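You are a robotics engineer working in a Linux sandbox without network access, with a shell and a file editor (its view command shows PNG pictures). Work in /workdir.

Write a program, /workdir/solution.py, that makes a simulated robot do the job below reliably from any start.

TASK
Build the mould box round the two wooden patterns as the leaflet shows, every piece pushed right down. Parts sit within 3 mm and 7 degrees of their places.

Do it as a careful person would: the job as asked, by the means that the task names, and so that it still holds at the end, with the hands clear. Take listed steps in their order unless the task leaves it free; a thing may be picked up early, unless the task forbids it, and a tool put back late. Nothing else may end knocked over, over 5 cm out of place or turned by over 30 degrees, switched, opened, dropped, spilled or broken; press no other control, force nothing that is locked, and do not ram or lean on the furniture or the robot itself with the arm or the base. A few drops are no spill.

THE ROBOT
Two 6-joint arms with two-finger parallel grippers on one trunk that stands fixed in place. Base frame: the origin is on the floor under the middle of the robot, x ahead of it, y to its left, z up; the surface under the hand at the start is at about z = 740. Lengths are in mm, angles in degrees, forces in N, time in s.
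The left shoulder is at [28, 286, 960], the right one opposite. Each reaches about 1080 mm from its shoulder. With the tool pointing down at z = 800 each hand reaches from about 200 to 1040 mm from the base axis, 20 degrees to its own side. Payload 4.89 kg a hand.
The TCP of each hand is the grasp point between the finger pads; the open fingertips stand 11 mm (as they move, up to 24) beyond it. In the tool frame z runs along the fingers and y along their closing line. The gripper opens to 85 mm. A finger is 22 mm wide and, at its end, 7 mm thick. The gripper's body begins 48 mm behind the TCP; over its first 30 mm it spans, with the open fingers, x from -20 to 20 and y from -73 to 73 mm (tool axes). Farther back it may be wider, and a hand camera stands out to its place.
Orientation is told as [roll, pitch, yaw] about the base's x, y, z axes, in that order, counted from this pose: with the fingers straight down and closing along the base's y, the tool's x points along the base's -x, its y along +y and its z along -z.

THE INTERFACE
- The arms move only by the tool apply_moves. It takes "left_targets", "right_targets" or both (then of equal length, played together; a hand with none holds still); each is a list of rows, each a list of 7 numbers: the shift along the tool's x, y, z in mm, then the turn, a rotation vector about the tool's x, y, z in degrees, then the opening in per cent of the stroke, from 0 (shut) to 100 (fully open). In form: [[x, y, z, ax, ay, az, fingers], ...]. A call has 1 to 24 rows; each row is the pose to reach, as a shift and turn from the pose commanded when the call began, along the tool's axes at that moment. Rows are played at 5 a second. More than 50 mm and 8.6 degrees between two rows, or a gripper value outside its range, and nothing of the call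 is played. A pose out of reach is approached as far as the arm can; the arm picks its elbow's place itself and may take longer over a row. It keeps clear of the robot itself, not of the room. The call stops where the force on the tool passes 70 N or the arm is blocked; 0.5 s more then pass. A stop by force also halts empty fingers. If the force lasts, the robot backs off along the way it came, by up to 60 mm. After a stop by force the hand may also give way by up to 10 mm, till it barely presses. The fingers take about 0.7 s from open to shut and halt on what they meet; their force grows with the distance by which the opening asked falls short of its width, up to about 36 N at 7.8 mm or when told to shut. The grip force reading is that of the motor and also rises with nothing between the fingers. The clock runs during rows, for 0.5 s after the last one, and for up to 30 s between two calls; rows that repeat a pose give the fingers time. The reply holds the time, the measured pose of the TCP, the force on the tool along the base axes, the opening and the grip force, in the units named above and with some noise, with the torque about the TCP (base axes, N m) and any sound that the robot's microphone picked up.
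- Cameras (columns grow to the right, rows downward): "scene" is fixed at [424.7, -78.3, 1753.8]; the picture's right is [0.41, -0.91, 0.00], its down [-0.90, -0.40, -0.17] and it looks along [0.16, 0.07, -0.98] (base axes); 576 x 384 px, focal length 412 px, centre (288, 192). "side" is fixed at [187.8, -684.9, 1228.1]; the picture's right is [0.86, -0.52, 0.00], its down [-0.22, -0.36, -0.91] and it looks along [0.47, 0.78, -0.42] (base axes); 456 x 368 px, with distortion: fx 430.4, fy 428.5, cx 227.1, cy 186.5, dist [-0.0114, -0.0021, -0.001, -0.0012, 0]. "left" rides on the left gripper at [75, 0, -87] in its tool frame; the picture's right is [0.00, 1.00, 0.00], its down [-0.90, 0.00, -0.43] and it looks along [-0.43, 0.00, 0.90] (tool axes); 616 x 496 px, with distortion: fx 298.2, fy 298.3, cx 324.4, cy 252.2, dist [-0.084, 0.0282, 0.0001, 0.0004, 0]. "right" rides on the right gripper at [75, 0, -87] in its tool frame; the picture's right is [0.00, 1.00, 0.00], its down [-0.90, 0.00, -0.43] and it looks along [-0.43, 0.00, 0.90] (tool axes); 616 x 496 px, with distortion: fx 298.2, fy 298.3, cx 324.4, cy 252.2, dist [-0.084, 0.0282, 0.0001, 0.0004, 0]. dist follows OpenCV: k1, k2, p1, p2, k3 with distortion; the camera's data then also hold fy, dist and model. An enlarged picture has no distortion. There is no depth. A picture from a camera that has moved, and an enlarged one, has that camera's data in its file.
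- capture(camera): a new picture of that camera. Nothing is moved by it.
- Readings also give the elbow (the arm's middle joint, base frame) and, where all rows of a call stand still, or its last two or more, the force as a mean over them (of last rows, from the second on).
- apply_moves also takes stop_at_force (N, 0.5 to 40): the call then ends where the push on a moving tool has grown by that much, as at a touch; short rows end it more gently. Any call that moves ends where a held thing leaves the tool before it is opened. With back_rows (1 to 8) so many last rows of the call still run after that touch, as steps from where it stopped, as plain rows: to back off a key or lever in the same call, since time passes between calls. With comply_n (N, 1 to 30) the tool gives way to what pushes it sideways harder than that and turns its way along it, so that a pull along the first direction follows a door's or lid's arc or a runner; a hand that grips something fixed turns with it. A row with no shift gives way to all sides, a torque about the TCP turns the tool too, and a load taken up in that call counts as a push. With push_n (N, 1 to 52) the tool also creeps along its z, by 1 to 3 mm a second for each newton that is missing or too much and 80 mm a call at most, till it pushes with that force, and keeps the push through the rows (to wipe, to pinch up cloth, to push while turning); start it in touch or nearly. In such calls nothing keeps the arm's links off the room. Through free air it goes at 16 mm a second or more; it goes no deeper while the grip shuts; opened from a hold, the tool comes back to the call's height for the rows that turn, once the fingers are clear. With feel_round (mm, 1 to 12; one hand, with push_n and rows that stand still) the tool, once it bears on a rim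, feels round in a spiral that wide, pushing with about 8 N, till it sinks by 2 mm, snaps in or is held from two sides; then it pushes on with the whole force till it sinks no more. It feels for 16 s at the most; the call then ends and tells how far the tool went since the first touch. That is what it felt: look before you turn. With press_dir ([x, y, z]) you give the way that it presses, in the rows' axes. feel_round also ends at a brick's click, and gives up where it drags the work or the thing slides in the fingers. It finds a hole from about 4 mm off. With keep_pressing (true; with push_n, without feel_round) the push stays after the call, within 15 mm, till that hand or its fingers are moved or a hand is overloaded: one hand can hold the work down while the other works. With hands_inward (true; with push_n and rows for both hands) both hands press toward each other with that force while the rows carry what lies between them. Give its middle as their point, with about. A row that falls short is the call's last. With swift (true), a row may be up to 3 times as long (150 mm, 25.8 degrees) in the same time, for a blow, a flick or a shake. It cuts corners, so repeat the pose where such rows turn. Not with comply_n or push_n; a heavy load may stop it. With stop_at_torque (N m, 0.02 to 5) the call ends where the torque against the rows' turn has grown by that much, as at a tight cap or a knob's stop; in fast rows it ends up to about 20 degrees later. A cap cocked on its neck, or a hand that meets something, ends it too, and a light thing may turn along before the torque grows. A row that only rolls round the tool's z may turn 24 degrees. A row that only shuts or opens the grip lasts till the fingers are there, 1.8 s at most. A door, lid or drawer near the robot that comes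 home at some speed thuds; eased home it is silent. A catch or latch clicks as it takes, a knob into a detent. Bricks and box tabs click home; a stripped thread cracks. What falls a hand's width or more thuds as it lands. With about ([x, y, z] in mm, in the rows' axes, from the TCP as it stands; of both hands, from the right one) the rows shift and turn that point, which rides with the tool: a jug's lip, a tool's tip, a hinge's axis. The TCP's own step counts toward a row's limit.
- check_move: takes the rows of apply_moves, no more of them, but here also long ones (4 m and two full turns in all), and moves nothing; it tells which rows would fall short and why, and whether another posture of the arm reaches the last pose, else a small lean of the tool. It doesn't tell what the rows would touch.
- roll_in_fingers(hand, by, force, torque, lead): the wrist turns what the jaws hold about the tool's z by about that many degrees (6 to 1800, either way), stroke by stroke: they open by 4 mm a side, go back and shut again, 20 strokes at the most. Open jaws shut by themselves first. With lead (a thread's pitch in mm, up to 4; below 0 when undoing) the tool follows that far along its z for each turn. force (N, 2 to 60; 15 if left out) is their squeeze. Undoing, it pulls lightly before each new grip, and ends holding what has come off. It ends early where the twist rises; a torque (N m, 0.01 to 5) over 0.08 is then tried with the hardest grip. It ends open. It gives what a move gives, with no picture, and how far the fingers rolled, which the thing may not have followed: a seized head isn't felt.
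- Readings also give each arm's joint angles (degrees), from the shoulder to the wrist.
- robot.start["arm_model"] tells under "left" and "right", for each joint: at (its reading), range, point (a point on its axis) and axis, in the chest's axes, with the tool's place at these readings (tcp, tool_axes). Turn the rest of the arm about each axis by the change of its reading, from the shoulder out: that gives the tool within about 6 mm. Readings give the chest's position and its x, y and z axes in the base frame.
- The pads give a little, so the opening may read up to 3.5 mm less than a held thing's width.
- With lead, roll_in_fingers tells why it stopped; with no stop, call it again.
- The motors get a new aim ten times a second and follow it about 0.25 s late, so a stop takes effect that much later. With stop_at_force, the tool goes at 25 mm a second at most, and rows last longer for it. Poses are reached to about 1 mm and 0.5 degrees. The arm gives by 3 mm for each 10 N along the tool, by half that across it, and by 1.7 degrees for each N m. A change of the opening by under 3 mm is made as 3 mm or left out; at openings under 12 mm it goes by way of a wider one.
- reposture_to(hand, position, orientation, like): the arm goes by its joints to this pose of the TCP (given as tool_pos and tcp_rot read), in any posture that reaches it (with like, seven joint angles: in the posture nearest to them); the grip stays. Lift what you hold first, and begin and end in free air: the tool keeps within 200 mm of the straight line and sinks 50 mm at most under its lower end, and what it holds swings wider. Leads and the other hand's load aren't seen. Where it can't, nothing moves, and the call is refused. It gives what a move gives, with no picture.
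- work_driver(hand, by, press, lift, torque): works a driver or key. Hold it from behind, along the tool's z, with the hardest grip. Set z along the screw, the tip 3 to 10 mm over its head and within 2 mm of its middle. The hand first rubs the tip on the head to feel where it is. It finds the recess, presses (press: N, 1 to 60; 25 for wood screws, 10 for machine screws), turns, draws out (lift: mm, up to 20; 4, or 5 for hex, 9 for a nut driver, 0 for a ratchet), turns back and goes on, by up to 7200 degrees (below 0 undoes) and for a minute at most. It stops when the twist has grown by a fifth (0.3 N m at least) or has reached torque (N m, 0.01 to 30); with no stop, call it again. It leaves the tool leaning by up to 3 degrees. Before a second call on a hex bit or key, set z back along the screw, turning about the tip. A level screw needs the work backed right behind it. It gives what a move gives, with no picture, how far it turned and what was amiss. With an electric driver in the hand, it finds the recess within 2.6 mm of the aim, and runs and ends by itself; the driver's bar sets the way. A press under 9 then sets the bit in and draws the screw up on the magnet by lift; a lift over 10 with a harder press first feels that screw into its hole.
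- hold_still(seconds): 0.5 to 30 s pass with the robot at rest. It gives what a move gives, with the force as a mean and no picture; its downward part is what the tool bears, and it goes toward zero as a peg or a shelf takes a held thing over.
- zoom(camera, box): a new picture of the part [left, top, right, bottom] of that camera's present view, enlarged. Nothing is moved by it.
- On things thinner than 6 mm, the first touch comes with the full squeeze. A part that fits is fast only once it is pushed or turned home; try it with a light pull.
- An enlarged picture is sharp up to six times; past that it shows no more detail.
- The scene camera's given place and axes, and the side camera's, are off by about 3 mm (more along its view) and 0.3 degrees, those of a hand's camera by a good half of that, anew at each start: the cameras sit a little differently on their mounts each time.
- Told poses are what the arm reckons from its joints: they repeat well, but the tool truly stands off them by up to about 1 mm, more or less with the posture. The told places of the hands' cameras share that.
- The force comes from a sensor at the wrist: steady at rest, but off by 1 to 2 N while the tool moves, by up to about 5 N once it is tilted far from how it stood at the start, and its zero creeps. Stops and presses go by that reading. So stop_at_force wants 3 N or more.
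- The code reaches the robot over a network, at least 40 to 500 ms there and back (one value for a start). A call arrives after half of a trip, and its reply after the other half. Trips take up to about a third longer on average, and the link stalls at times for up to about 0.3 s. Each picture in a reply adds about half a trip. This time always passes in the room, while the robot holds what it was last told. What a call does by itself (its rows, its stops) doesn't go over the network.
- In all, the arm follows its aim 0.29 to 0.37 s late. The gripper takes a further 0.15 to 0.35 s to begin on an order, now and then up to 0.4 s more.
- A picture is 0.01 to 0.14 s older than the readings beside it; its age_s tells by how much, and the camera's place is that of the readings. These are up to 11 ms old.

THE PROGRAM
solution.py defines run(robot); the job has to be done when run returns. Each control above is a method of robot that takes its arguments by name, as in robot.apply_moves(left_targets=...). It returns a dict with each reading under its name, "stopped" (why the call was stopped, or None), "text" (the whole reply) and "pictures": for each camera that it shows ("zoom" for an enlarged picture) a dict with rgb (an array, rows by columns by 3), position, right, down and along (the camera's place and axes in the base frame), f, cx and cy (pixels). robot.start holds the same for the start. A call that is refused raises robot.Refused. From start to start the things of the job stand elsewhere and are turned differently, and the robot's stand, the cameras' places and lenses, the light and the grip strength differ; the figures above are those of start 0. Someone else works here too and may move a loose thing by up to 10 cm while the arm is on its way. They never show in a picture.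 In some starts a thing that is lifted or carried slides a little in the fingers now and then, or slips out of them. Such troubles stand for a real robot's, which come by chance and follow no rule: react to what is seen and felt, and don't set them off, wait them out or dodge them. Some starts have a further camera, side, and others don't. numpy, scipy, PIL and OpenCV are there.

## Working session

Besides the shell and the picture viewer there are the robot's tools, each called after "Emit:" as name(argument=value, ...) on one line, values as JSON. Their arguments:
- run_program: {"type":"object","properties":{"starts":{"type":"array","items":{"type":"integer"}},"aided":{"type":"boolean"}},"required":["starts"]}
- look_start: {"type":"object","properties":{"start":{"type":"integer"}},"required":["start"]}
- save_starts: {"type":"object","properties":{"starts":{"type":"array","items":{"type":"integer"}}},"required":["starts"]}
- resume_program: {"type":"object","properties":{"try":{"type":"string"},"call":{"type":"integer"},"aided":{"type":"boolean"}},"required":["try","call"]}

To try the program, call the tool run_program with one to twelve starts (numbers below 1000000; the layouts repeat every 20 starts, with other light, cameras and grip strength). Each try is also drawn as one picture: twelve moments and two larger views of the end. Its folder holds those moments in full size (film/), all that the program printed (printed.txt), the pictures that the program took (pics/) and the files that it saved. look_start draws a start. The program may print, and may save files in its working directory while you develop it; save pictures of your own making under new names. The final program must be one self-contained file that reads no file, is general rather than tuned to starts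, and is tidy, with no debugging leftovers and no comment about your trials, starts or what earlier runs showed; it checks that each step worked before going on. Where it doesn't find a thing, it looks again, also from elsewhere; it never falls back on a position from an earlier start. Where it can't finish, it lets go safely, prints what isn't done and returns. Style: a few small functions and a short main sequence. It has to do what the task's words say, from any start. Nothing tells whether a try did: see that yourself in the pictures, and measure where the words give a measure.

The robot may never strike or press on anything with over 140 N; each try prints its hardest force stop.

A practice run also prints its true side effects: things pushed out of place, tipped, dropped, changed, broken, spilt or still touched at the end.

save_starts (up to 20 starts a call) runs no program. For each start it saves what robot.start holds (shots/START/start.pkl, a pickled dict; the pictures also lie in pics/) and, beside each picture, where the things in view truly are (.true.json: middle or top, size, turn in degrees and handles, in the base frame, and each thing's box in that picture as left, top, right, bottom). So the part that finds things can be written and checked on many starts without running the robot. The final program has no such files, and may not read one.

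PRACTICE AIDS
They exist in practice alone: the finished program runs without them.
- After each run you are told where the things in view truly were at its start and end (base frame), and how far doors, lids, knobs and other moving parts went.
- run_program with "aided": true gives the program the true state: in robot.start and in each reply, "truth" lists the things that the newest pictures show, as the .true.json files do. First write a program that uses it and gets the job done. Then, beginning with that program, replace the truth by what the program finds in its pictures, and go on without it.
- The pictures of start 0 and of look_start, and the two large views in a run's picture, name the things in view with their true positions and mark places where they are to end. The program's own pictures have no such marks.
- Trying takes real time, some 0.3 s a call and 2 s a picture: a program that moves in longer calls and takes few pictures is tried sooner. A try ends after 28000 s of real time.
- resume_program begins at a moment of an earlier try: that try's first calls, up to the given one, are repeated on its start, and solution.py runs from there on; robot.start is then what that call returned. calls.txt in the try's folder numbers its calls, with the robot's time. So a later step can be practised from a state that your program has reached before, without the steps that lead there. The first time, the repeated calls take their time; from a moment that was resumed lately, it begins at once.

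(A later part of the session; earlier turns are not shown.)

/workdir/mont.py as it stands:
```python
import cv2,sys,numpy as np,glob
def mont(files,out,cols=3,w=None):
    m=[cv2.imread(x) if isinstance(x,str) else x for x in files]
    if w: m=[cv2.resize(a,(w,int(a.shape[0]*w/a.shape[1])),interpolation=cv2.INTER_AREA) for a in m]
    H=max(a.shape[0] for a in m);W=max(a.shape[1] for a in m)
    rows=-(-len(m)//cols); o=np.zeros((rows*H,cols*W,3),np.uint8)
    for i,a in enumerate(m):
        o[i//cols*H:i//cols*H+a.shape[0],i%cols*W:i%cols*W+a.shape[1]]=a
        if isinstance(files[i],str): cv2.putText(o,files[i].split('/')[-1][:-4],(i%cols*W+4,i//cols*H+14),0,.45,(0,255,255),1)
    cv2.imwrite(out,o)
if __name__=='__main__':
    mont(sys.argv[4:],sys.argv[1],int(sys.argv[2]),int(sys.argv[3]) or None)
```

```bash
cd /workdir && cat dev/hooks.py dev/drop.py dev/cfg.py dev/dbg.py dev/lg.sh dev/sum.py dev/load.py
```

```text
# ================= development hooks (not part of the final program)
import time as _time, pickle as _pickle, traceback as _tb
_LOG = open('log.txt', 'w'); _N = [0]; _T0 = _time.time(); _CALLS = [0]
np.set_printoptions(precision=2, suppress=True, linewidth=200)
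def log(*a):
    print(f'[{_CALLS[0]} {_time.time()-_T0:.0f}s]', *a, file=_LOG, flush=True)
def xyzr(m):
    return np.r_[m[:3, 3], Rotation.from_matrix(m[:3, :3]).as_euler('xyz', degrees=True)]
def shot(tag, views, bodies, blockers=()):
    _N[0] += 1
    cv2.imwrite(f'dbg_{_N[0]:03d}_{tag.replace(" ","")}.jpg', np.hstack([overlay(v, bodies, blockers) for v in views]))
    return _N[0]
class _Spy:
    def __init__(s, r): s.r = r; s.start = r.start; s.Refused = r.Refused; s.last = None
    def __getattr__(s, name):
        f = getattr(s.r, name)
        def call(**k):
            _CALLS[0] += 1; r = f(**k); s.last = r
            if name == 'apply_moves':
                h = 'left' if 'left_targets' in k else 'right'
                ex = {a: b for a, b in k.items() if 'targets' not in a and a != 'press_dir'}
                odd = {a: b for a, b in r.items() if a not in s.start and a not in ('pictures',) and 'mean force' not in a and 'allow a turn' not in a}
                log('   ', h[0], len(k[h + '_targets']), ex or '', r[h + '_tool_pos'], r[h + '_tcp_rot'], 'F', r[h + '_wrist_force'], 'T', r[h + '_ft_torque'], 'gap', r[h + '_finger_gap'], 'STOP ' + r['stopped'].replace('the force on the tool changed by as much as was asked', 'force').split(';')[0][11:] if r['stopped'] else '', {a: b for a, b in odd.items() if 'stopped' not in a} or '')
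            elif name == 'check_move' and 'every row' not in r['text']: log('    check', r['text'][:60], r['text'].split('(')[-1][:60])
            return r
        return call
def _wrap(name, after=None, before=None):
    f = globals()[name]
    def g(*a, **k):
        if before: before(*a, **k)
        try: r = f(*a, **k)
        except Trouble as t:
            if getattr(t, 'seen', 0) == 0: log('TROUBLE in', name, t); t.seen = 1
            raise
        if after: after(r, *a, **k)
        return r
    globals()[name] = g
_find = find
def find(view, kind, known):
    for b in _find(view, kind, known):
        s = support([view], [b], known); n = shot('find_' + kind, [view], [b], known) if kind == _KIND[0] or kind in ('base', 'leaflet') else ''
        log('  found', kind, xyzr(b.pose), f'support {s:.2f}', n); yield b
_KIND = ['']
def _b_add(bench, kind, seat): _KIND[0] = kind; log('=== PICK', kind, seat[:3, 3])
_wrap('add', before=_b_add)
_VIEWS = []
_look = Camera.look
def _l(s, *a): v = _look(s, *a); v.picture = s.robot.last['pictures']['zoom']; _VIEWS.append(v); del _VIEWS[:-2]; return v
Camera.look = _l
_measure = measure
def measure(bench, arm, part, seat, slack):
    r = None
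    try: r = _measure(bench, arm, part, seat, slack); return r
    finally:
        bl = [a.bodies()[0] for a in bench.arms]; B = [*bench.box, part]; V = list(_VIEWS)
        log('  measure', shot('measure_' + part.kind, V, B, bl), 'off', r and round(r, 2), 'base', xyzr(bench.box[0].pose), 'hold', between(part.links[1].rest, part.links[1].matrix),
            'part-seat', between(bench.box[0].pose @ seat, part.pose), 'cams', *[xyzr(v.links[1].matrix)[:3] for v in V],
            'support', np.array([support([v], b, B + bl) for v in V for b in (bench.box, [part])]))
_ff = find_fallen; _rf = refine
def refine(views, kind, rough, known):
    r = _rf(views, kind, rough, known); log('    refined', r[1].middle, 'tilt', round(np.degrees(np.arccos(min(1, r[1].pose[2, 2])))), 'sup %.2f' % r[0]); return r
def find_fallen(views, kind, known, near):
    b = _ff(views, kind, known, near)
    log('  FALLEN', shot('fallen_' + kind, views, [b] if b else [], known), b and (b.middle.round(1), 'tilt', round(np.degrees(np.arccos(min(1, b.pose[2, 2])))), 'sup %.2f' % support(views, [b], known), 'NOTE'))
    _pickle.dump((kind, near, [(b.kind, b.pose) for b in known], [(v.picture, v.links[1].matrix, v.table) for v in views]), open(f'views_{_N[0]:03d}.pkl', 'wb'))
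    return b
_take = take
def take(bench, arm, part, ways, others):
    log('  take', arm.side, xyzr(part.pose), [b.kind for b in others if b not in bench.box])
    try: return _take(bench, arm, part, ways, others)
    finally: log('  took', shot('take_' + part.kind, _VIEWS[-1:], [part], others), xyzr(part.pose), 'support', round(support(_VIEWS[-1:], [part], others), 2), 'tool', arm.coordinates(arm.aim))
for _n in 'pick hand_over carry locate_fallen push_home put_back withdraw track_box'.split():
    _wrap(_n, before=(lambda n: lambda *a, **k: n != 'track_box' and log('--', n, 'NOTE' * (n in ('hand_over', 'put_back'))))(_n))
_wrap('insert', before=lambda arm, home, *a: log('  insert home', xyzr(home @ DOWN)))
_run = run
def run(robot):
    try: _run(_Spy(robot))
    except Trouble as t: log('GAVE UP', t); print('GAVE UP', t)
    except Exception: log(_tb.format_exc()); print(_tb.format_exc()[-400:])
    log('end')


# ================= practice harness: opens the fingers on the way, to test the recovery
import random as _random
_DROP = [None]; _BENCH = [None]; _DROPPED = [0]; _RNG = _random.Random(); _ND = [0]
_NAMES = {'bottle': 'bottle pattern', 'skittle': 'skittle pattern', 'bar': 'hold-down bar', 'lock': 'corner lock'}
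_play = Arm.play
def _p(self, poses, **ways):
    if self.held and _DROP[0] is not None:
        if _DROP[0] < len(poses):
            k, _DROP[0] = _DROP[0], None
            rows = self.rows((poses + poses[-1:] * 3)[:k + 3])
            for r in rows[self.side + '_targets'][k:]: r[6] = min(100, (self.gap + 10) / .85)
            self.note(self.robot.apply_moves(**rows)); self.aim = self.tool.matrix
            _play(self, [self.aim] * 2); _DROPPED[0] = self.aim[:3, 3].copy()
            log('NOTE dropped at', self.aim[:3, 3])
            self.check_hold()
            return False
        _DROP[0] -= len(poses)
    return _play(self, poses, **ways)
Arm.play = _p
def _collect(bench, kind):
    spy = bench.scene.robot; park(bench); bench.scene.look()
    data = {'kind': kind, 'scene': spy.last['pictures']['zoom'], 'scene_table': bench.scene.whole.table, 'views': [],
            'box': [(b.kind, b.pose) for b in bench.box + bench.leaflet]}
    things = [t for t in spy.last.get('truth', []) if t['name'] == _NAMES.get(kind, kind)]
    things = [t for t in things if not any(b.kind == kind and np.linalg.norm(b.corners.mean(0)[:2] - t['centre'][:2]) < 8 for b in bench.box)]
    new = [t for t in things if not any(np.linalg.norm(np.subtract(t['centre'], u['centre'])) < 3 for u in _BEFORE)]
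    data['truth'] = spy.last.get('truth'); data['new'] = new
    log('NOTE truth', [{k: v for k, v in t.items() if k not in ('box', 'name')} for t in new])
_BEFORE = []
_withdraw = withdraw
def withdraw(bench, keep_hold):
    _withdraw(bench, keep_hold)
    if np.any(_DROPPED[0]):
        _DROPPED[0] = 0
        if _COLLECT: _collect(bench, _KIND[0])
_add = add; _STEP = [0]; _FAILED = [0]
def add(bench, kind, seat):
    spy = bench.scene.robot
    if not _STEP[0]:
        _RNG.seed(int(spy.start['pictures']['scene']['rgb'].astype(int).sum())); _FIRST.append(_RNG.choice(_FIRSTS)); log('NOTE first', _FIRST)
    i = _STEP[0]; _STEP[0] += 1
    if _FIRST[0] <= i < _FIRST[0] + _COUNT:
        if _COLLECT: park(bench); bench.scene.look(); _BEFORE[:] = spy.last['truth']
        _DROP[0] = _RNG.randint(*_ROWS)
    elif i >= _FIRST[0] + _COUNT and _QUIT: raise Trouble('harness done')
    _add(bench, kind, seat)
_FIRST = []
_lf = locate_fallen; _MISS = [0]
def locate_fallen(bench, kind):
    try: return _lf(bench, kind)
    except Trouble as t:
        if 'was found' in str(t): raise bench.scene.robot.Refused('harness: not found')
        raise
_run2 = run
def run(robot):
    _run2(robot); raise SystemError('practice harness')
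_COLLECT, _QUIT, _FIRSTS, _COUNT, _ROWS = True, True, (0, 0, 1, 2, 3, 4, 5, 6), 6, (4, 24)
def overlay(view, bodies, blockers=(), k=1):
    m=cv2.resize(cv2.cvtColor(np.clip(255*((view.image-2).clip(0)/255)**.75,0,255).astype('u1'),cv2.COLOR_RGB2BGR),None,fx=k,fy=k,interpolation=cv2.INTER_CUBIC)
    for b in bodies:
        p,a=outline(view,b,[*bodies,*blockers])
        if not len(p): continue
        off,noise,found=edge_offsets(view,p,a,1.0); ok=found&(abs(off)<3*noise)
        for (u,v),g in zip(view.project(p),ok):
            cv2.circle(m,(int(((u+.5)*k-.5)*16),int(((v+.5)*k-.5)*16)),14,(0,255,0) if g else (0,0,255),-1,cv2.LINE_AA,4)
    return m
#!/bin/bash
# lg.sh run start from to
awk -v a=$3 -v b=$4 '{n=substr($1,2)+0} n>=a&&n<=b' /workdir/runs/$1_start$2/log.txt | sed 's/  */ /g; s/cams.*support/sup/; s/ T \[[^]]*\]//; s/stop_at_force/saf/' | cut -c1-${5:-190}
import re,sys,glob,numpy as np
for d in sorted(glob.glob('/workdir/runs/%s_*'%sys.argv[1]),key=lambda d:int(d.split('start')[1])):
    L=open(d+'/log.txt').read().split('\n'); kind=''; out=[]; feels=[]; offs=[]; ins=0
    for i,l in enumerate(L):
        if '=== P' in l: kind=l.split('PICK')[1].split('[')[0].strip(); last=np.zeros(6); ins=0
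        if 'insert home' in l:
            ins+=1
            if ins>1: out.append(f"{l.split(']')[0]} {kind} insert again, off {offs[-1]}")
        m=re.search(r'measure (\d+) off (\S+).*hold \[([^\]]*)\].*support \[([^\]]*)\]',l)
        if m:
            h=np.array(m[3].split(),float); sp=np.array(m[4].split(),float); offs.append(float(m[2]) if m[2]!='None' else -1)
            if (abs(h-last)[[2,4]].max()>3.5 and offs[-1]>3) or sp.min()<0.55: out.append(f"{l.split(']')[0]} {kind} dbg {m[1]} hold {h} sup {sp}")
            last=h
        m=re.search(r'took (\d+).*support (\S+)',l)
        if m and float(m[2])<0.72: out.append(f"{l.split(']')[0]} {kind} took dbg {m[1]} sup {m[2]}")
        if 'TROUBLE' in l or 'GAVE' in l or 'Error' in l or 'NOTE' in l or 'its limit' in l: out.append(re.sub(' +',' ',l)[:170]+' | '+kind)
        if 'feel_round' in l: feels.append(kind[:2]+kind[-2:])
    o=[x for x in offs if 0<=x<4]
    print('##',d.split('/')[-1], L[-2][:30], 'feels',' '.join(feels), 'max off', max(o,default=0))
    for x in out: print('    ',x)
import json,sys,pickle; sys.path.insert(0,'/workdir')
exec(open('/workdir/dev/vision.py').read()+open('/workdir/dev/main.py').read()+open('/workdir/dev/dbg.py').read())
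from mont import mont
np.set_printoptions(precision=2,suppress=True,linewidth=200)
def pic(path):
    d=json.load(open(path+'.json')); d['rgb']=cv2.cvtColor(cv2.imread(path+'.png'),cv2.COLOR_BGR2RGB); return d
```

```bash
cd /workdir && python3 dev/sum.py 024 | cut -c1-220 | head -150; ls runs/024_start112 | head -50
```

```text
## 024_start112 [142 228s] end feels  max off 0.53
     [6 5s] NOTE first [1] | 
     [61 76s] NOTE dropped at [484.1 -22.45 947.05] | skittle
     [61 76s] TROUBLE in carry the skittle is not in the fingers | skittle
     [67 82s] NOTE truth [{'centre': [521.0, 6.0, 780.0], 'size': [33.0, 33.0, 60.0], 'yaw': 134.0, 'tilt': 98, 'foot_top_z': [753.0, 807.0]}] | skittle
     [78 106s] FALLEN 16 (array([521.2, 5.2, 780.1]), 'tilt', 98, 'sup 0.97', 'NOTE') | skittle
     [87 123s] TROUBLE in pick the skittle is not in the fingers | skittle
     [102 154s] FALLEN 19 (array([522. , 5.7, 779.7]), 'tilt', 98, 'sup 0.97', 'NOTE') | skittle
     [102 158s] TROUBLE in pick the skittle is out of reach | skittle
     [114 186s] FALLEN 22 (array([521.7, 5.7, 780.3]), 'tilt', 98, 'sup 0.95', 'NOTE') | skittle
     [114 188s] TROUBLE in pick the skittle is out of reach | skittle
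     [128 205s] FALLEN 25 (array([521.6, 5.7, 779.9]), 'tilt', 98, 'sup 0.95', 'NOTE') | skittle
     [128 206s] TROUBLE in pick the skittle is out of reach | skittle
     [140 222s] FALLEN 28 (array([521.7, 5.7, 780. ]), 'tilt', 98, 'sup 0.97', 'NOTE') | skittle
     [140 224s] TROUBLE in pick the skittle is out of reach | skittle
     [140 224s] TROUBLE in add the skittle could not be put in | skittle
## 024_start113 [380 1166s] end feels  max off 0.91
     [6 7s] NOTE first [0] | 
     [24 31s] NOTE dropped at [508.65 81.05 948.9 ] | bottle
     [24 31s] TROUBLE in carry the bottle is not in the fingers | bottle
     [29 37s] NOTE truth [{'centre': [463.0, 94.0, 796.0], 'size': [32.0, 31.0, 60.0], 'yaw': -77.0, 'tilt': 0, 'foot_top_z': [766.0, 826.0]}] | bottle
     [106 586s] FALLEN 16 (array([462.4, 94.5, 796.4]), 'tilt', 0, 'sup 0.82', 'NOTE') | bottle
     [158 698s] NOTE dropped at [510.5 107.55 948.15] | skittle
     [158 698s] TROUBLE in carry the skittle is not in the fingers | skittle
     [163 709s] NOTE truth [{'centre': [440.0, 202.0, 755.0], 'size': [33.0, 33.0, 60.0], 'yaw': 85.0, 'tilt': 98, 'foot_top_z': [731.0, 778.0]}] | skittle
     [173 723s] FALLEN 29 (array([440.5, 201.5, 753.9]), 'tilt', 98, 'sup 0.96', 'NOTE') | skittle
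     [183 744s] -- hand_over NOTE | skittle
     [242 908s] NOTE dropped at [531.95 240.55 957.15] | long wall
     [242 908s] TROUBLE in carry the long wall is not in the fingers | long wall
     [247 916s] NOTE truth [{'centre': [529.0, 288.0, 800.0], 'size': [160.0, 6.0, 78.0], 'yaw': -92.0, 'tilt': 13, 'foot_top_z': [762.0, 839.0]}] | long wall
     [269 957s] FALLEN 50 (array([499.6, 235.2, 852.6]), 'tilt', 57, 'sup 0.71', 'NOTE') | long wall
     [272 965s long wall took dbg 53 sup 0.24
     [272 965s] TROUBLE in pick the long wall is no longer there | long wall
     [298 1013s] FALLEN 60 (array([492.1, 243. , 863.1]), 'tilt', 151, 'sup 0.79', 'NOTE') | long wall
     [301 1022s long wall took dbg 63 sup 0.19
     [301 1022s] TROUBLE in pick the long wall is no longer there | long wall
     [327 1065s] FALLEN 70 (array([505. , 262. , 850.5]), 'tilt', 49, 'sup 0.72', 'NOTE') | long wall
     [330 1075s long wall took dbg 73 sup 0.29
     [330 1075s] TROUBLE in pick the long wall is no longer there | long wall
     [344 1097s] FALLEN 75 (array([736.5, 220.1, 845. ]), 'tilt', 90, 'sup 0.86', 'NOTE') | long wall
     [347 1103s long wall took dbg 76 sup 0.16
     [347 1103s] TROUBLE in pick the long wall is no longer there | long wall
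     [373 1152s] FALLEN 83 (array([503.1, 272.3, 826.9]), 'tilt', 19, 'sup 0.70', 'NOTE') | long wall
     [376 1161s long wall took dbg 86 sup 0.29
     [376 1161s] TROUBLE in pick the long wall is no longer there | long wall
     [376 1161s] TROUBLE in add the long wall could not be put in | long wall
## 024_start114 [854 2734s] end feels  max off 0.36
     [6 6s] NOTE first [1] | 
     [60 77s] NOTE dropped at [461.9 384.8 949.2] | skittle
     [60 77s] TROUBLE in carry the skittle is not in the fingers | skittle
     [65 83s] NOTE truth [{'centre': [104.0, 176.0, 60.0], 'size': [33.0, 33.0, 60.0], 'yaw': -26.0, 'tilt': 98, 'foot_top_z': [36.0, 84.0]}] | skittle
     [241 855s] FALLEN 30 (array([ 613.2, -200.8, 873.7]), 'tilt', 77, 'sup 0.73', 'NOTE') | skittle
     [244 867s skittle took dbg 31 sup 0.25
     [244 867s] TROUBLE in pick the skittle is no longer there | skittle
     [464 1472s] FALLEN 52 (array([245.7, 281. , 790.4]), 'tilt', 87, 'sup 0.75', 'NOTE') | skittle
     [470 1489s skittle took dbg 53 sup 0.22
     [470 1489s] TROUBLE in pick the skittle is no longer there | skittle
     [852 2720s] TROUBLE in locate_fallen no skittle was found | skittle
## 024_start115 [1683 3419s] end feels skle max off 0.83
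     [6 5s] NOTE first [0] | 
     [30 35s] NOTE dropped at [592.75 11.5 849.7 ] | bottle
     [30 35s] TROUBLE in carry the bottle is not in the fingers | bottle
     [38 44s] NOTE truth [{'centre': [594.0, 10.0, 796.0], 'size': [32.0, 31.0, 60.0], 'yaw': 8.0, 'tilt': 0, 'foot_top_z': [766.0, 826.0]}] | bottle
     [61 115s] FALLEN 9 (array([575.8, 10.2, 816. ]), 'tilt', 123, 'sup 0.69', 'NOTE') | bottle
     [65 123s bottle took dbg 10 sup 0.31
     [65 123s] TROUBLE in pick the bottle is no longer there | bottle
     [399 1030s] FALLEN 40 (array([592.8, 14.6, 805.2]), 'tilt', 13, 'sup 0.65', 'NOTE') | bottle
     [402 1042s bottle took dbg 41 sup 0.42
     [402 1042s] TROUBLE in pick the bottle is no longer there | bottle
     [769 1711s] FALLEN 74 (array([593.8, 14.5, 801.8]), 'tilt', 11, 'sup 0.73', 'NOTE') | bottle
     [773 1723s bottle took dbg 75 sup 0.47
     [773 1723s] TROUBLE in pick the bottle is no longer there | bottle
     [1163 2565s] FALLEN 110 (array([593. , 9.8, 804.6]), 'tilt', 2, 'sup 0.72', 'NOTE') | bottle
     [1206 2641s] NOTE dropped at [578.7 16.8 949.3] | skittle
     [1206 2641s] TROUBLE in carry the skittle is not in the fingers | skittle
     [1211 2648s] NOTE truth [{'centre': [364.0, -151.0, 754.0], 'size': [33.0, 33.0, 60.0], 'yaw': -81.0, 'tilt': 98, 'foot_top_z': [730.0, 778.0]}] | skittle
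     [1233 2685s] FALLEN 122 (array([ 367.9, -147.5, 766.1]), 'tilt', 132, 'sup 0.86', 'NOTE') | skittle
     [1237 2707s skittle took dbg 123 sup 0.41
     [1237 2707s] TROUBLE in pick the skittle is no longer there | skittle
     [1263 2741s] FALLEN 126 (array([ 364.7, -150.4, 757.6]), 'tilt', 105, 'sup 0.98', 'NOTE') | skittle
     [1271 2761s skittle took dbg 127 sup 0.6
     [1273 2766s] -- hand_over NOTE | skittle
     [1281 2781s skittle took dbg 128 sup 0.45
     [1281 2781s] TROUBLE in hand_over the skittle is no longer there | skittle
     [1294 2810s] -- hand_over NOTE | skittle
     [1307 2838s skittle took dbg 129 sup 0.6
     [1318 2864s skittle dbg 130 hold [-1.08e+01  8.00e-02 -4.02e+00 -4.00e-01  9.36e+00 -1.00e-02] sup [0.94 0.66 0.87 1.  ]
     [1329 2898s skittle dbg 132 hold [-7.15  0.1  13.56  0.15  7.44 -0.  ] sup [0.99 0.96 0.94 0.87]
     [1329 2898s skittle insert again, off 5.9
     [1358 2945s] NOTE dropped at [569.05 258.9 957. ] | long wall
     [1358 2945s] TROUBLE in carry the long wall is not in the fingers | long wall
     [1363 2951s] NOTE truth [{'centre': [552.0, 262.0, 792.0], 'size': [160.0, 6.0, 78.0], 'yaw': -103.0, 'tilt': 29, 'foot_top_z': [757.0, 828.0]}] | long wall
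     [1385 2982s] FALLEN 148 (array([614.3, 248.9, 784.9]), 'tilt', 0, 'sup 0.84', 'NOTE') | long wall
     [1442 3077s] FALLEN 160 (array([550.2, 262.3, 792.5]), 'tilt', 29, 'sup 0.95', 'NOTE') | long wall
     [1455 3098s] NOTE dropped at [557.3 107. 953.6] | long wall
     [1455 3098s] TROUBLE in carry the long wall is not in the fingers | long wall
     [1460 3104s] NOTE truth [{'centre': [603.0, 157.0, 768.0], 'size': [160.0, 6.0, 78.0], 'yaw': -88.0, 'tilt': 89, 'foot_top_z': [762.0, 773.0]}] | long wall
     [1470 3114s] FALLEN 164 (array([602.4, 158. , 767.8]), 'tilt', 89, 'sup 0.96', 'NOTE') | long wall
     [1480 3130s] -- hand_over NOTE | long wall
     [1499 3134s] TROUBLE in hand_over the long wall cannot be turned upright | long wall
     [1500 3135s] -- put_back NOTE | long wall
     [1518 3162s] FALLEN 168 (array([602.4, 157.2, 767.9]), 'tilt', 90, 'sup 0.94', 'NOTE') | long wall
     [1528 3182s] -- hand_over NOTE | long wall
     [1547 3187s] TROUBLE in hand_over the long wall cannot be turned upright | long wall
     [1555 3205s] -- hand_over NOTE | long wall
     [1568 3227s long wall took dbg 170 sup 0.54
     [1615 3314s] NOTE dropped at [611.7 -36.75 957.7 ] | cross wall
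     [1615 3314s] TROUBLE in carry the cross wall is not in the fingers | cross wall
     [1621 3324s] NOTE truth [{'centre': [736.0, -95.0, 760.0], 'size': [100.0, 6.0, 70.0], 'yaw': -132.0, 'tilt': 119, 'foot_top_z': [740.0, 779.0]}] | cross wall
     [1631 3335s] FALLEN 187 (array([736.3, -93.8, 759.8]), 'tilt', 120, 'sup 0.93', 'NOTE') | cross wall
     [1631 3336s] TROUBLE in pick the cross wall is out of reach | cross wall
     [1643 3354s] FALLEN 190 (array([736.1, -93.7, 760. ]), 'tilt', 120, 'sup 0.94', 'NOTE') | cross wall
     [1643 3355s] TROUBLE in pick the cross wall is out of reach | cross wall
     [1656 3376s] FALLEN 193 (array([736.3, -93.7, 759.7]), 'tilt', 120, 'sup 0.94', 'NOTE') | cross wall
     [1656 3377s] TROUBLE in pick the cross wall is out of reach | cross wall
     [1668 3394s] FALLEN 196 (array([736.1, -93.6, 760.3]), 'tilt', 120, 'sup 0.93', 'NOTE') | cross wall
     [1668 3394s] TROUBLE in pick the cross wall is out of reach | cross wall
     [1681 3413s] FALLEN 199 (array([736.4, -93.8, 759.6]), 'tilt', 120, 'sup 0.92', 'NOTE') | cross wall
     [1681 3414s] TROUBLE in pick the cross wall is out of reach | cross wall
     [1681 3414s] TROUBLE in add the cross wall could not be put in | cross wall
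## 024_start116 [726 1303s] end feels crll max off 2.02
     [6 8s] NOTE first [5] | 
     [214 344s] NOTE dropped at [ 680.8 -104.55 957.95] | cross wall
     [214 344s] TROUBLE in carry the cross wall is not in the fingers | cross wall
     [219 349s] NOTE truth [{'centre': [691.0, -105.0, 743.0], 'size': [100.0, 6.0, 70.0], 'yaw': -9.0, 'tilt': 90, 'foot_top_z': [740.0, 746.0]}] | cross wall
     [229 363s] FALLEN 60 (array([ 691.2, -106.7, 743.9]), 'tilt', 90, 'sup 0.86', 'NOTE') | cross wall
     [239 378s] -- hand_over NOTE | cross wall
     [312 490s] FALLEN 69 (array([ 645.4, -213.9, 781.6]), 'tilt', 0, 'sup 0.94', 'NOTE') | cross wall
     [325 514s] NOTE dropped at [741.05 1.5 956.9 ] | cross wall
     [325 514s] TROUBLE in carry the cross wall is not in the fingers | cross wall
     [330 520s] NOTE truth [{'centre': [742.0, 4.0, 856.0], 'size': [100.0, 6.0, 70.0], 'yaw': 3.0, 'tilt': 6, 'foot_top_z': [820.0, 892.0]}] | cross wall
     [340 536s] FALLEN 72 (array([741.5, 2.5, 856.8]), 'tilt', 6, 'sup 0.98', 'NOTE') | cross wall
     [387 649s] NOTE dropped at [736.5 61.2 915.75] | bar
     [387 649s] TROUBLE in carry the bar is not in the fingers | bar
     [394 661s] NOTE truth [{'centre': [735.0, 62.0, 837.0], 'size': [150.0, 16.0, 22.0], 'yaw': -85.0, 'tilt': 0, 'foot_top_z': [826.0, 848.0]}] | bar
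     [404 689s] FALLEN 85 (array([736.1, 60.8, 837.1]), 'tilt', 7, 'sup 0.85', 'NOTE') | bar
     [446 797s] NOTE dropped at [777.5 -34.15 915.8 ] | lock
     [446 797s] TROUBLE in carry the lock is not in the fingers | lock
     [451 808s] NOTE truth [{'centre': [782.0, -96.0, 752.0], 'size': [24.0, 24.0, 22.0], 'yaw': 72.0, 'tilt': 90, 'foot_top_z': [740.0, 764.0]}] | lock
     [461 821s] FALLEN 99 (array([782. , -97.6, 751.9]), 'tilt', 90, 'sup 0.93', 'NOTE') | lock
     [471 842s] -- hand_over NOTE | lock
     [488 887s] TROUBLE in carry the seat of the lock is out of reach | lock
     [489 889s] -- put_back NOTE | lock
     [506 931s] FALLEN 103 (array([ 780.6, -106.6, 751.1]), 'tilt', 1, 'sup 0.95', 'NOTE') | lock
     [563 1031s] FALLEN 112 (array([553.1, 88.9, 752. ]), 'tilt', 1, 'sup 0.87', 'NOTE') | lock
     [585 1073s] NOTE dropped at [695.45 118.5 877. ] | lock
     [585 1073s] TROUBLE in insert the lock is not in the fingers | lock
     [592 1082s] NOTE truth [{'centre': [698.0, 119.0, 835.0], 'size': [24.0, 24.0, 22.0], 'yaw': -84.0, 'tilt': 0, 'foot_top_z': [824.0, 846.0]}] | lock
     [602 1098s] FALLEN 118 (array([696.5, 118.7, 835.5]), 'tilt', 1, 'sup 0.95', 'NOTE') | lock
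     [613 1129s lock insert again, off 1.0
calls.txt
dbg_001_find_leaflet.jpg
dbg_002_find_base.jpg
dbg_003_find_bottle.jpg
dbg_004_find_bottle.jpg
dbg_005_take_bottle.jpg
dbg_006_find_base.jpg
dbg_007_measure_bottle.jpg
dbg_008_measure_bottle.jpg
dbg_009_measure_bottle.jpg
dbg_010_measure_bottle.jpg
dbg_011_find_skittle.jpg
dbg_012_find_skittle.jpg
dbg_013_find_skittle.jpg
dbg_014_take_skittle.jpg
dbg_015_find_skittle.jpg
dbg_016_fallen_skittle.jpg
dbg_017_take_skittle.jpg
dbg_018_find_skittle.jpg
dbg_019_fallen_skittle.jpg
dbg_020_take_skittle.jpg
dbg_021_find_skittle.jpg
dbg_022_fallen_skittle.jpg
dbg_023_take_skittle.jpg
dbg_024_find_skittle.jpg
dbg_025_fallen_skittle.jpg
dbg_026_take_skittle.jpg
dbg_027_find_skittle.jpg
dbg_028_fallen_skittle.jpg
dbg_029_take_skittle.jpg
film
film.png
log.txt
pics
printed.txt
solution.py
views_016.pkl
views_019.pkl
views_022.pkl
views_025.pkl
views_028.pklTraceback (most recent call last):
  File "/workdir/dev/sum.py", line 20, in <module>
    for x in out: print('    ',x)
                  ~~~~~^^^^^^^^^^
BrokenPipeError: [Errno 32] Broken pipe
```

```bash
cd /workdir && dev/lg.sh 024 112 78 103 200; python3 mont.py /tmp/a.jpg 1 1500 runs/024_start112/dbg_016_fallen_skittle.jpg runs/024_start113/dbg_050*.jpg runs/024_start115/dbg_187*.jpg
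```

```text
[78 91s] found skittle [520.59 -3.51 739.99 -0.03 -0. 158.76] support 0.43 15
[78 92s] refined [511.03 -2.44 764.72] tilt 23 sup 0.00
[78 106s] refined [521.23 5.15 780.13] tilt 98 sup 0.97
[78 106s] FALLEN 16 (array([521.2, 5.2, 780.1]), 'tilt', 98, 'sup 0.97', 'NOTE')
[78 109s] found cross wall [ 599.6 -137.39 745.86 0.07 0.06 174.41] support 0.91 
[78 109s] found cross wall [ 595.34 -183.54 745.48 0.01 0. 174.58] support 0.97 
[78 110s] found bar [446.35 178.98 739.8 0.05 -0. 86.35] support 0.57 
[78 110s] take left [497.13 -12.27 784.05 -99.93 40.7 -60.65] ['cross wall', 'cross wall']
[80 116s] l 24 [458.5, -40.4, 895.8] [0.2, 58.2, -144.2] F [1.4, -2.8, 1.4] gap 45.1 
[81 117s] l 1 [458.4, -40.1, 895.6] [0.4, 58.1, -144.0] F [1.2, -2.9, 2.0] gap 45.1 
[82 118s] l 3 {'saf': 10} [458.0, -40.5, 820.7] [0.4, 58.1, -144.0] F [0.9, -2.7, 1.4] gap 45.1 
[84 120s] l 2 {'saf': 8} [471.9, -28.7, 810.3] [0.5, 58.6, -143.3] F [1.1, -2.6, 1.5] gap 45.1 
[85 121s] l 1 {'saf': 8} [492.4, -13.9, 794.6] [0.5, 58.6, -143.3] F [1.3, -3.0, 1.5] gap 45.1 
[86 122s] l 2 [491.4, -14.3, 795.5] [0.5, 58.6, -143.3] F [1.3, -2.6, 1.7] gap 45.1 
[87 123s] l 2 [491.4, -14.3, 795.5] [0.5, 58.6, -143.3] F [1.4, -3.0, 1.5] gap 29.9 
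[87 123s] took 17 [495.65 -11.4 785.36 -99.71 40.72 -60.22] support 0.85 tool [ 491.76 -14.24 795.44 34.6 -47.36 -118.85]
[87 123s] TROUBLE in pick the skittle is not in the fingers
[87 123s] -- withdraw 
[88 125s] l 2 [491.4, -14.3, 795.5] [0.5, 58.6, -143.3] F [1.7, -2.8, 2.0] gap 36.7 
[89 126s] l 3 {'saf': 20} [460.3, -36.8, 819.3] [0.5, 58.6, -143.3] F [1.8, -3.0, 0.9] gap 36.7 
[90 127s] l 3 [460.2, -37.0, 901.7] [0.5, 58.5, -143.3] F [0.9, -2.5, 1.1] gap 36.7 
[91 130s] l 24 [450.5, 599.7, 1070.5] [-0.1, 0.3, -0.1] F [-1.0, -0.2, 0.3] gap 85.1 
[92 131s] l 1 [450.8, 599.8, 1070.3] [-0.1, 0.3, -0.2] F [-0.7, 0.2, 0.5] gap 85.1 
[93 132s] -- pick 
[93 132s] -- locate_fallen 
[95 134s] l 16 [467.2, 15.8, 999.5] [0.1, 0.1, -0.1] F [-0.5, 0.4, 0.4] gap 85.1 
[98 136s] l 5 [537.1, -74.2, 999.0] [0.1, 0.2, -0.1] F [-0.5, 0.4, -0.5] gap 85.1 
[101 138s] l 7 [537.1, 106.4, 999.6] [0.0, 0.1, -0.1] F [0.1, -0.5, 0.1] gap 85.1 
[102 139s] found skittle [ 520.21 -4.1 740. -0. 0.01 -135.93] support 0.36 18
[102 141s] refined [516.61 -5.91 768.43] tilt 167 sup 0.00
[102 154s] refined [522.03 5.75 779.68] tilt 98 sup 0.97
[102 154s] FALLEN 19 (array([522. , 5.7, 779.7]), 'tilt', 98, 'sup 0.97', 'NOTE')
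[102 156s] found cross wall [ 599.77 -137.39 745.76 0.09 0.05 174.39] support 0.96 
[102 156s] found cross wall [ 595.45 -183.61 745.34 0.03 -0.02 174.58] support 0.96 
[102 157s] found bar [445.01 157.17 739.93 0.02 0. 85.32] support 0.48 
[102 158s] take left [497.44 -10.89 783.95 -98.53 -16.11 -53.53] ['cross wall', 'cross wall']
[102 158s] took 20 [497.44 -10.89 783.95 -98.53 -16.11 -53.53] support 1.0 tool [536.93 106.14 999.67 0.03 0.07 24.92]
[102 158s] TROUBLE in pick the skittle is out of reach
[102 158s] -- withdraw 
[103 161s] l 2 [537.2, 106.2, 999.5] [0.0, 0.1, -0.1] F [-0.3, -0.3, -0.3] gap 85.1 
```

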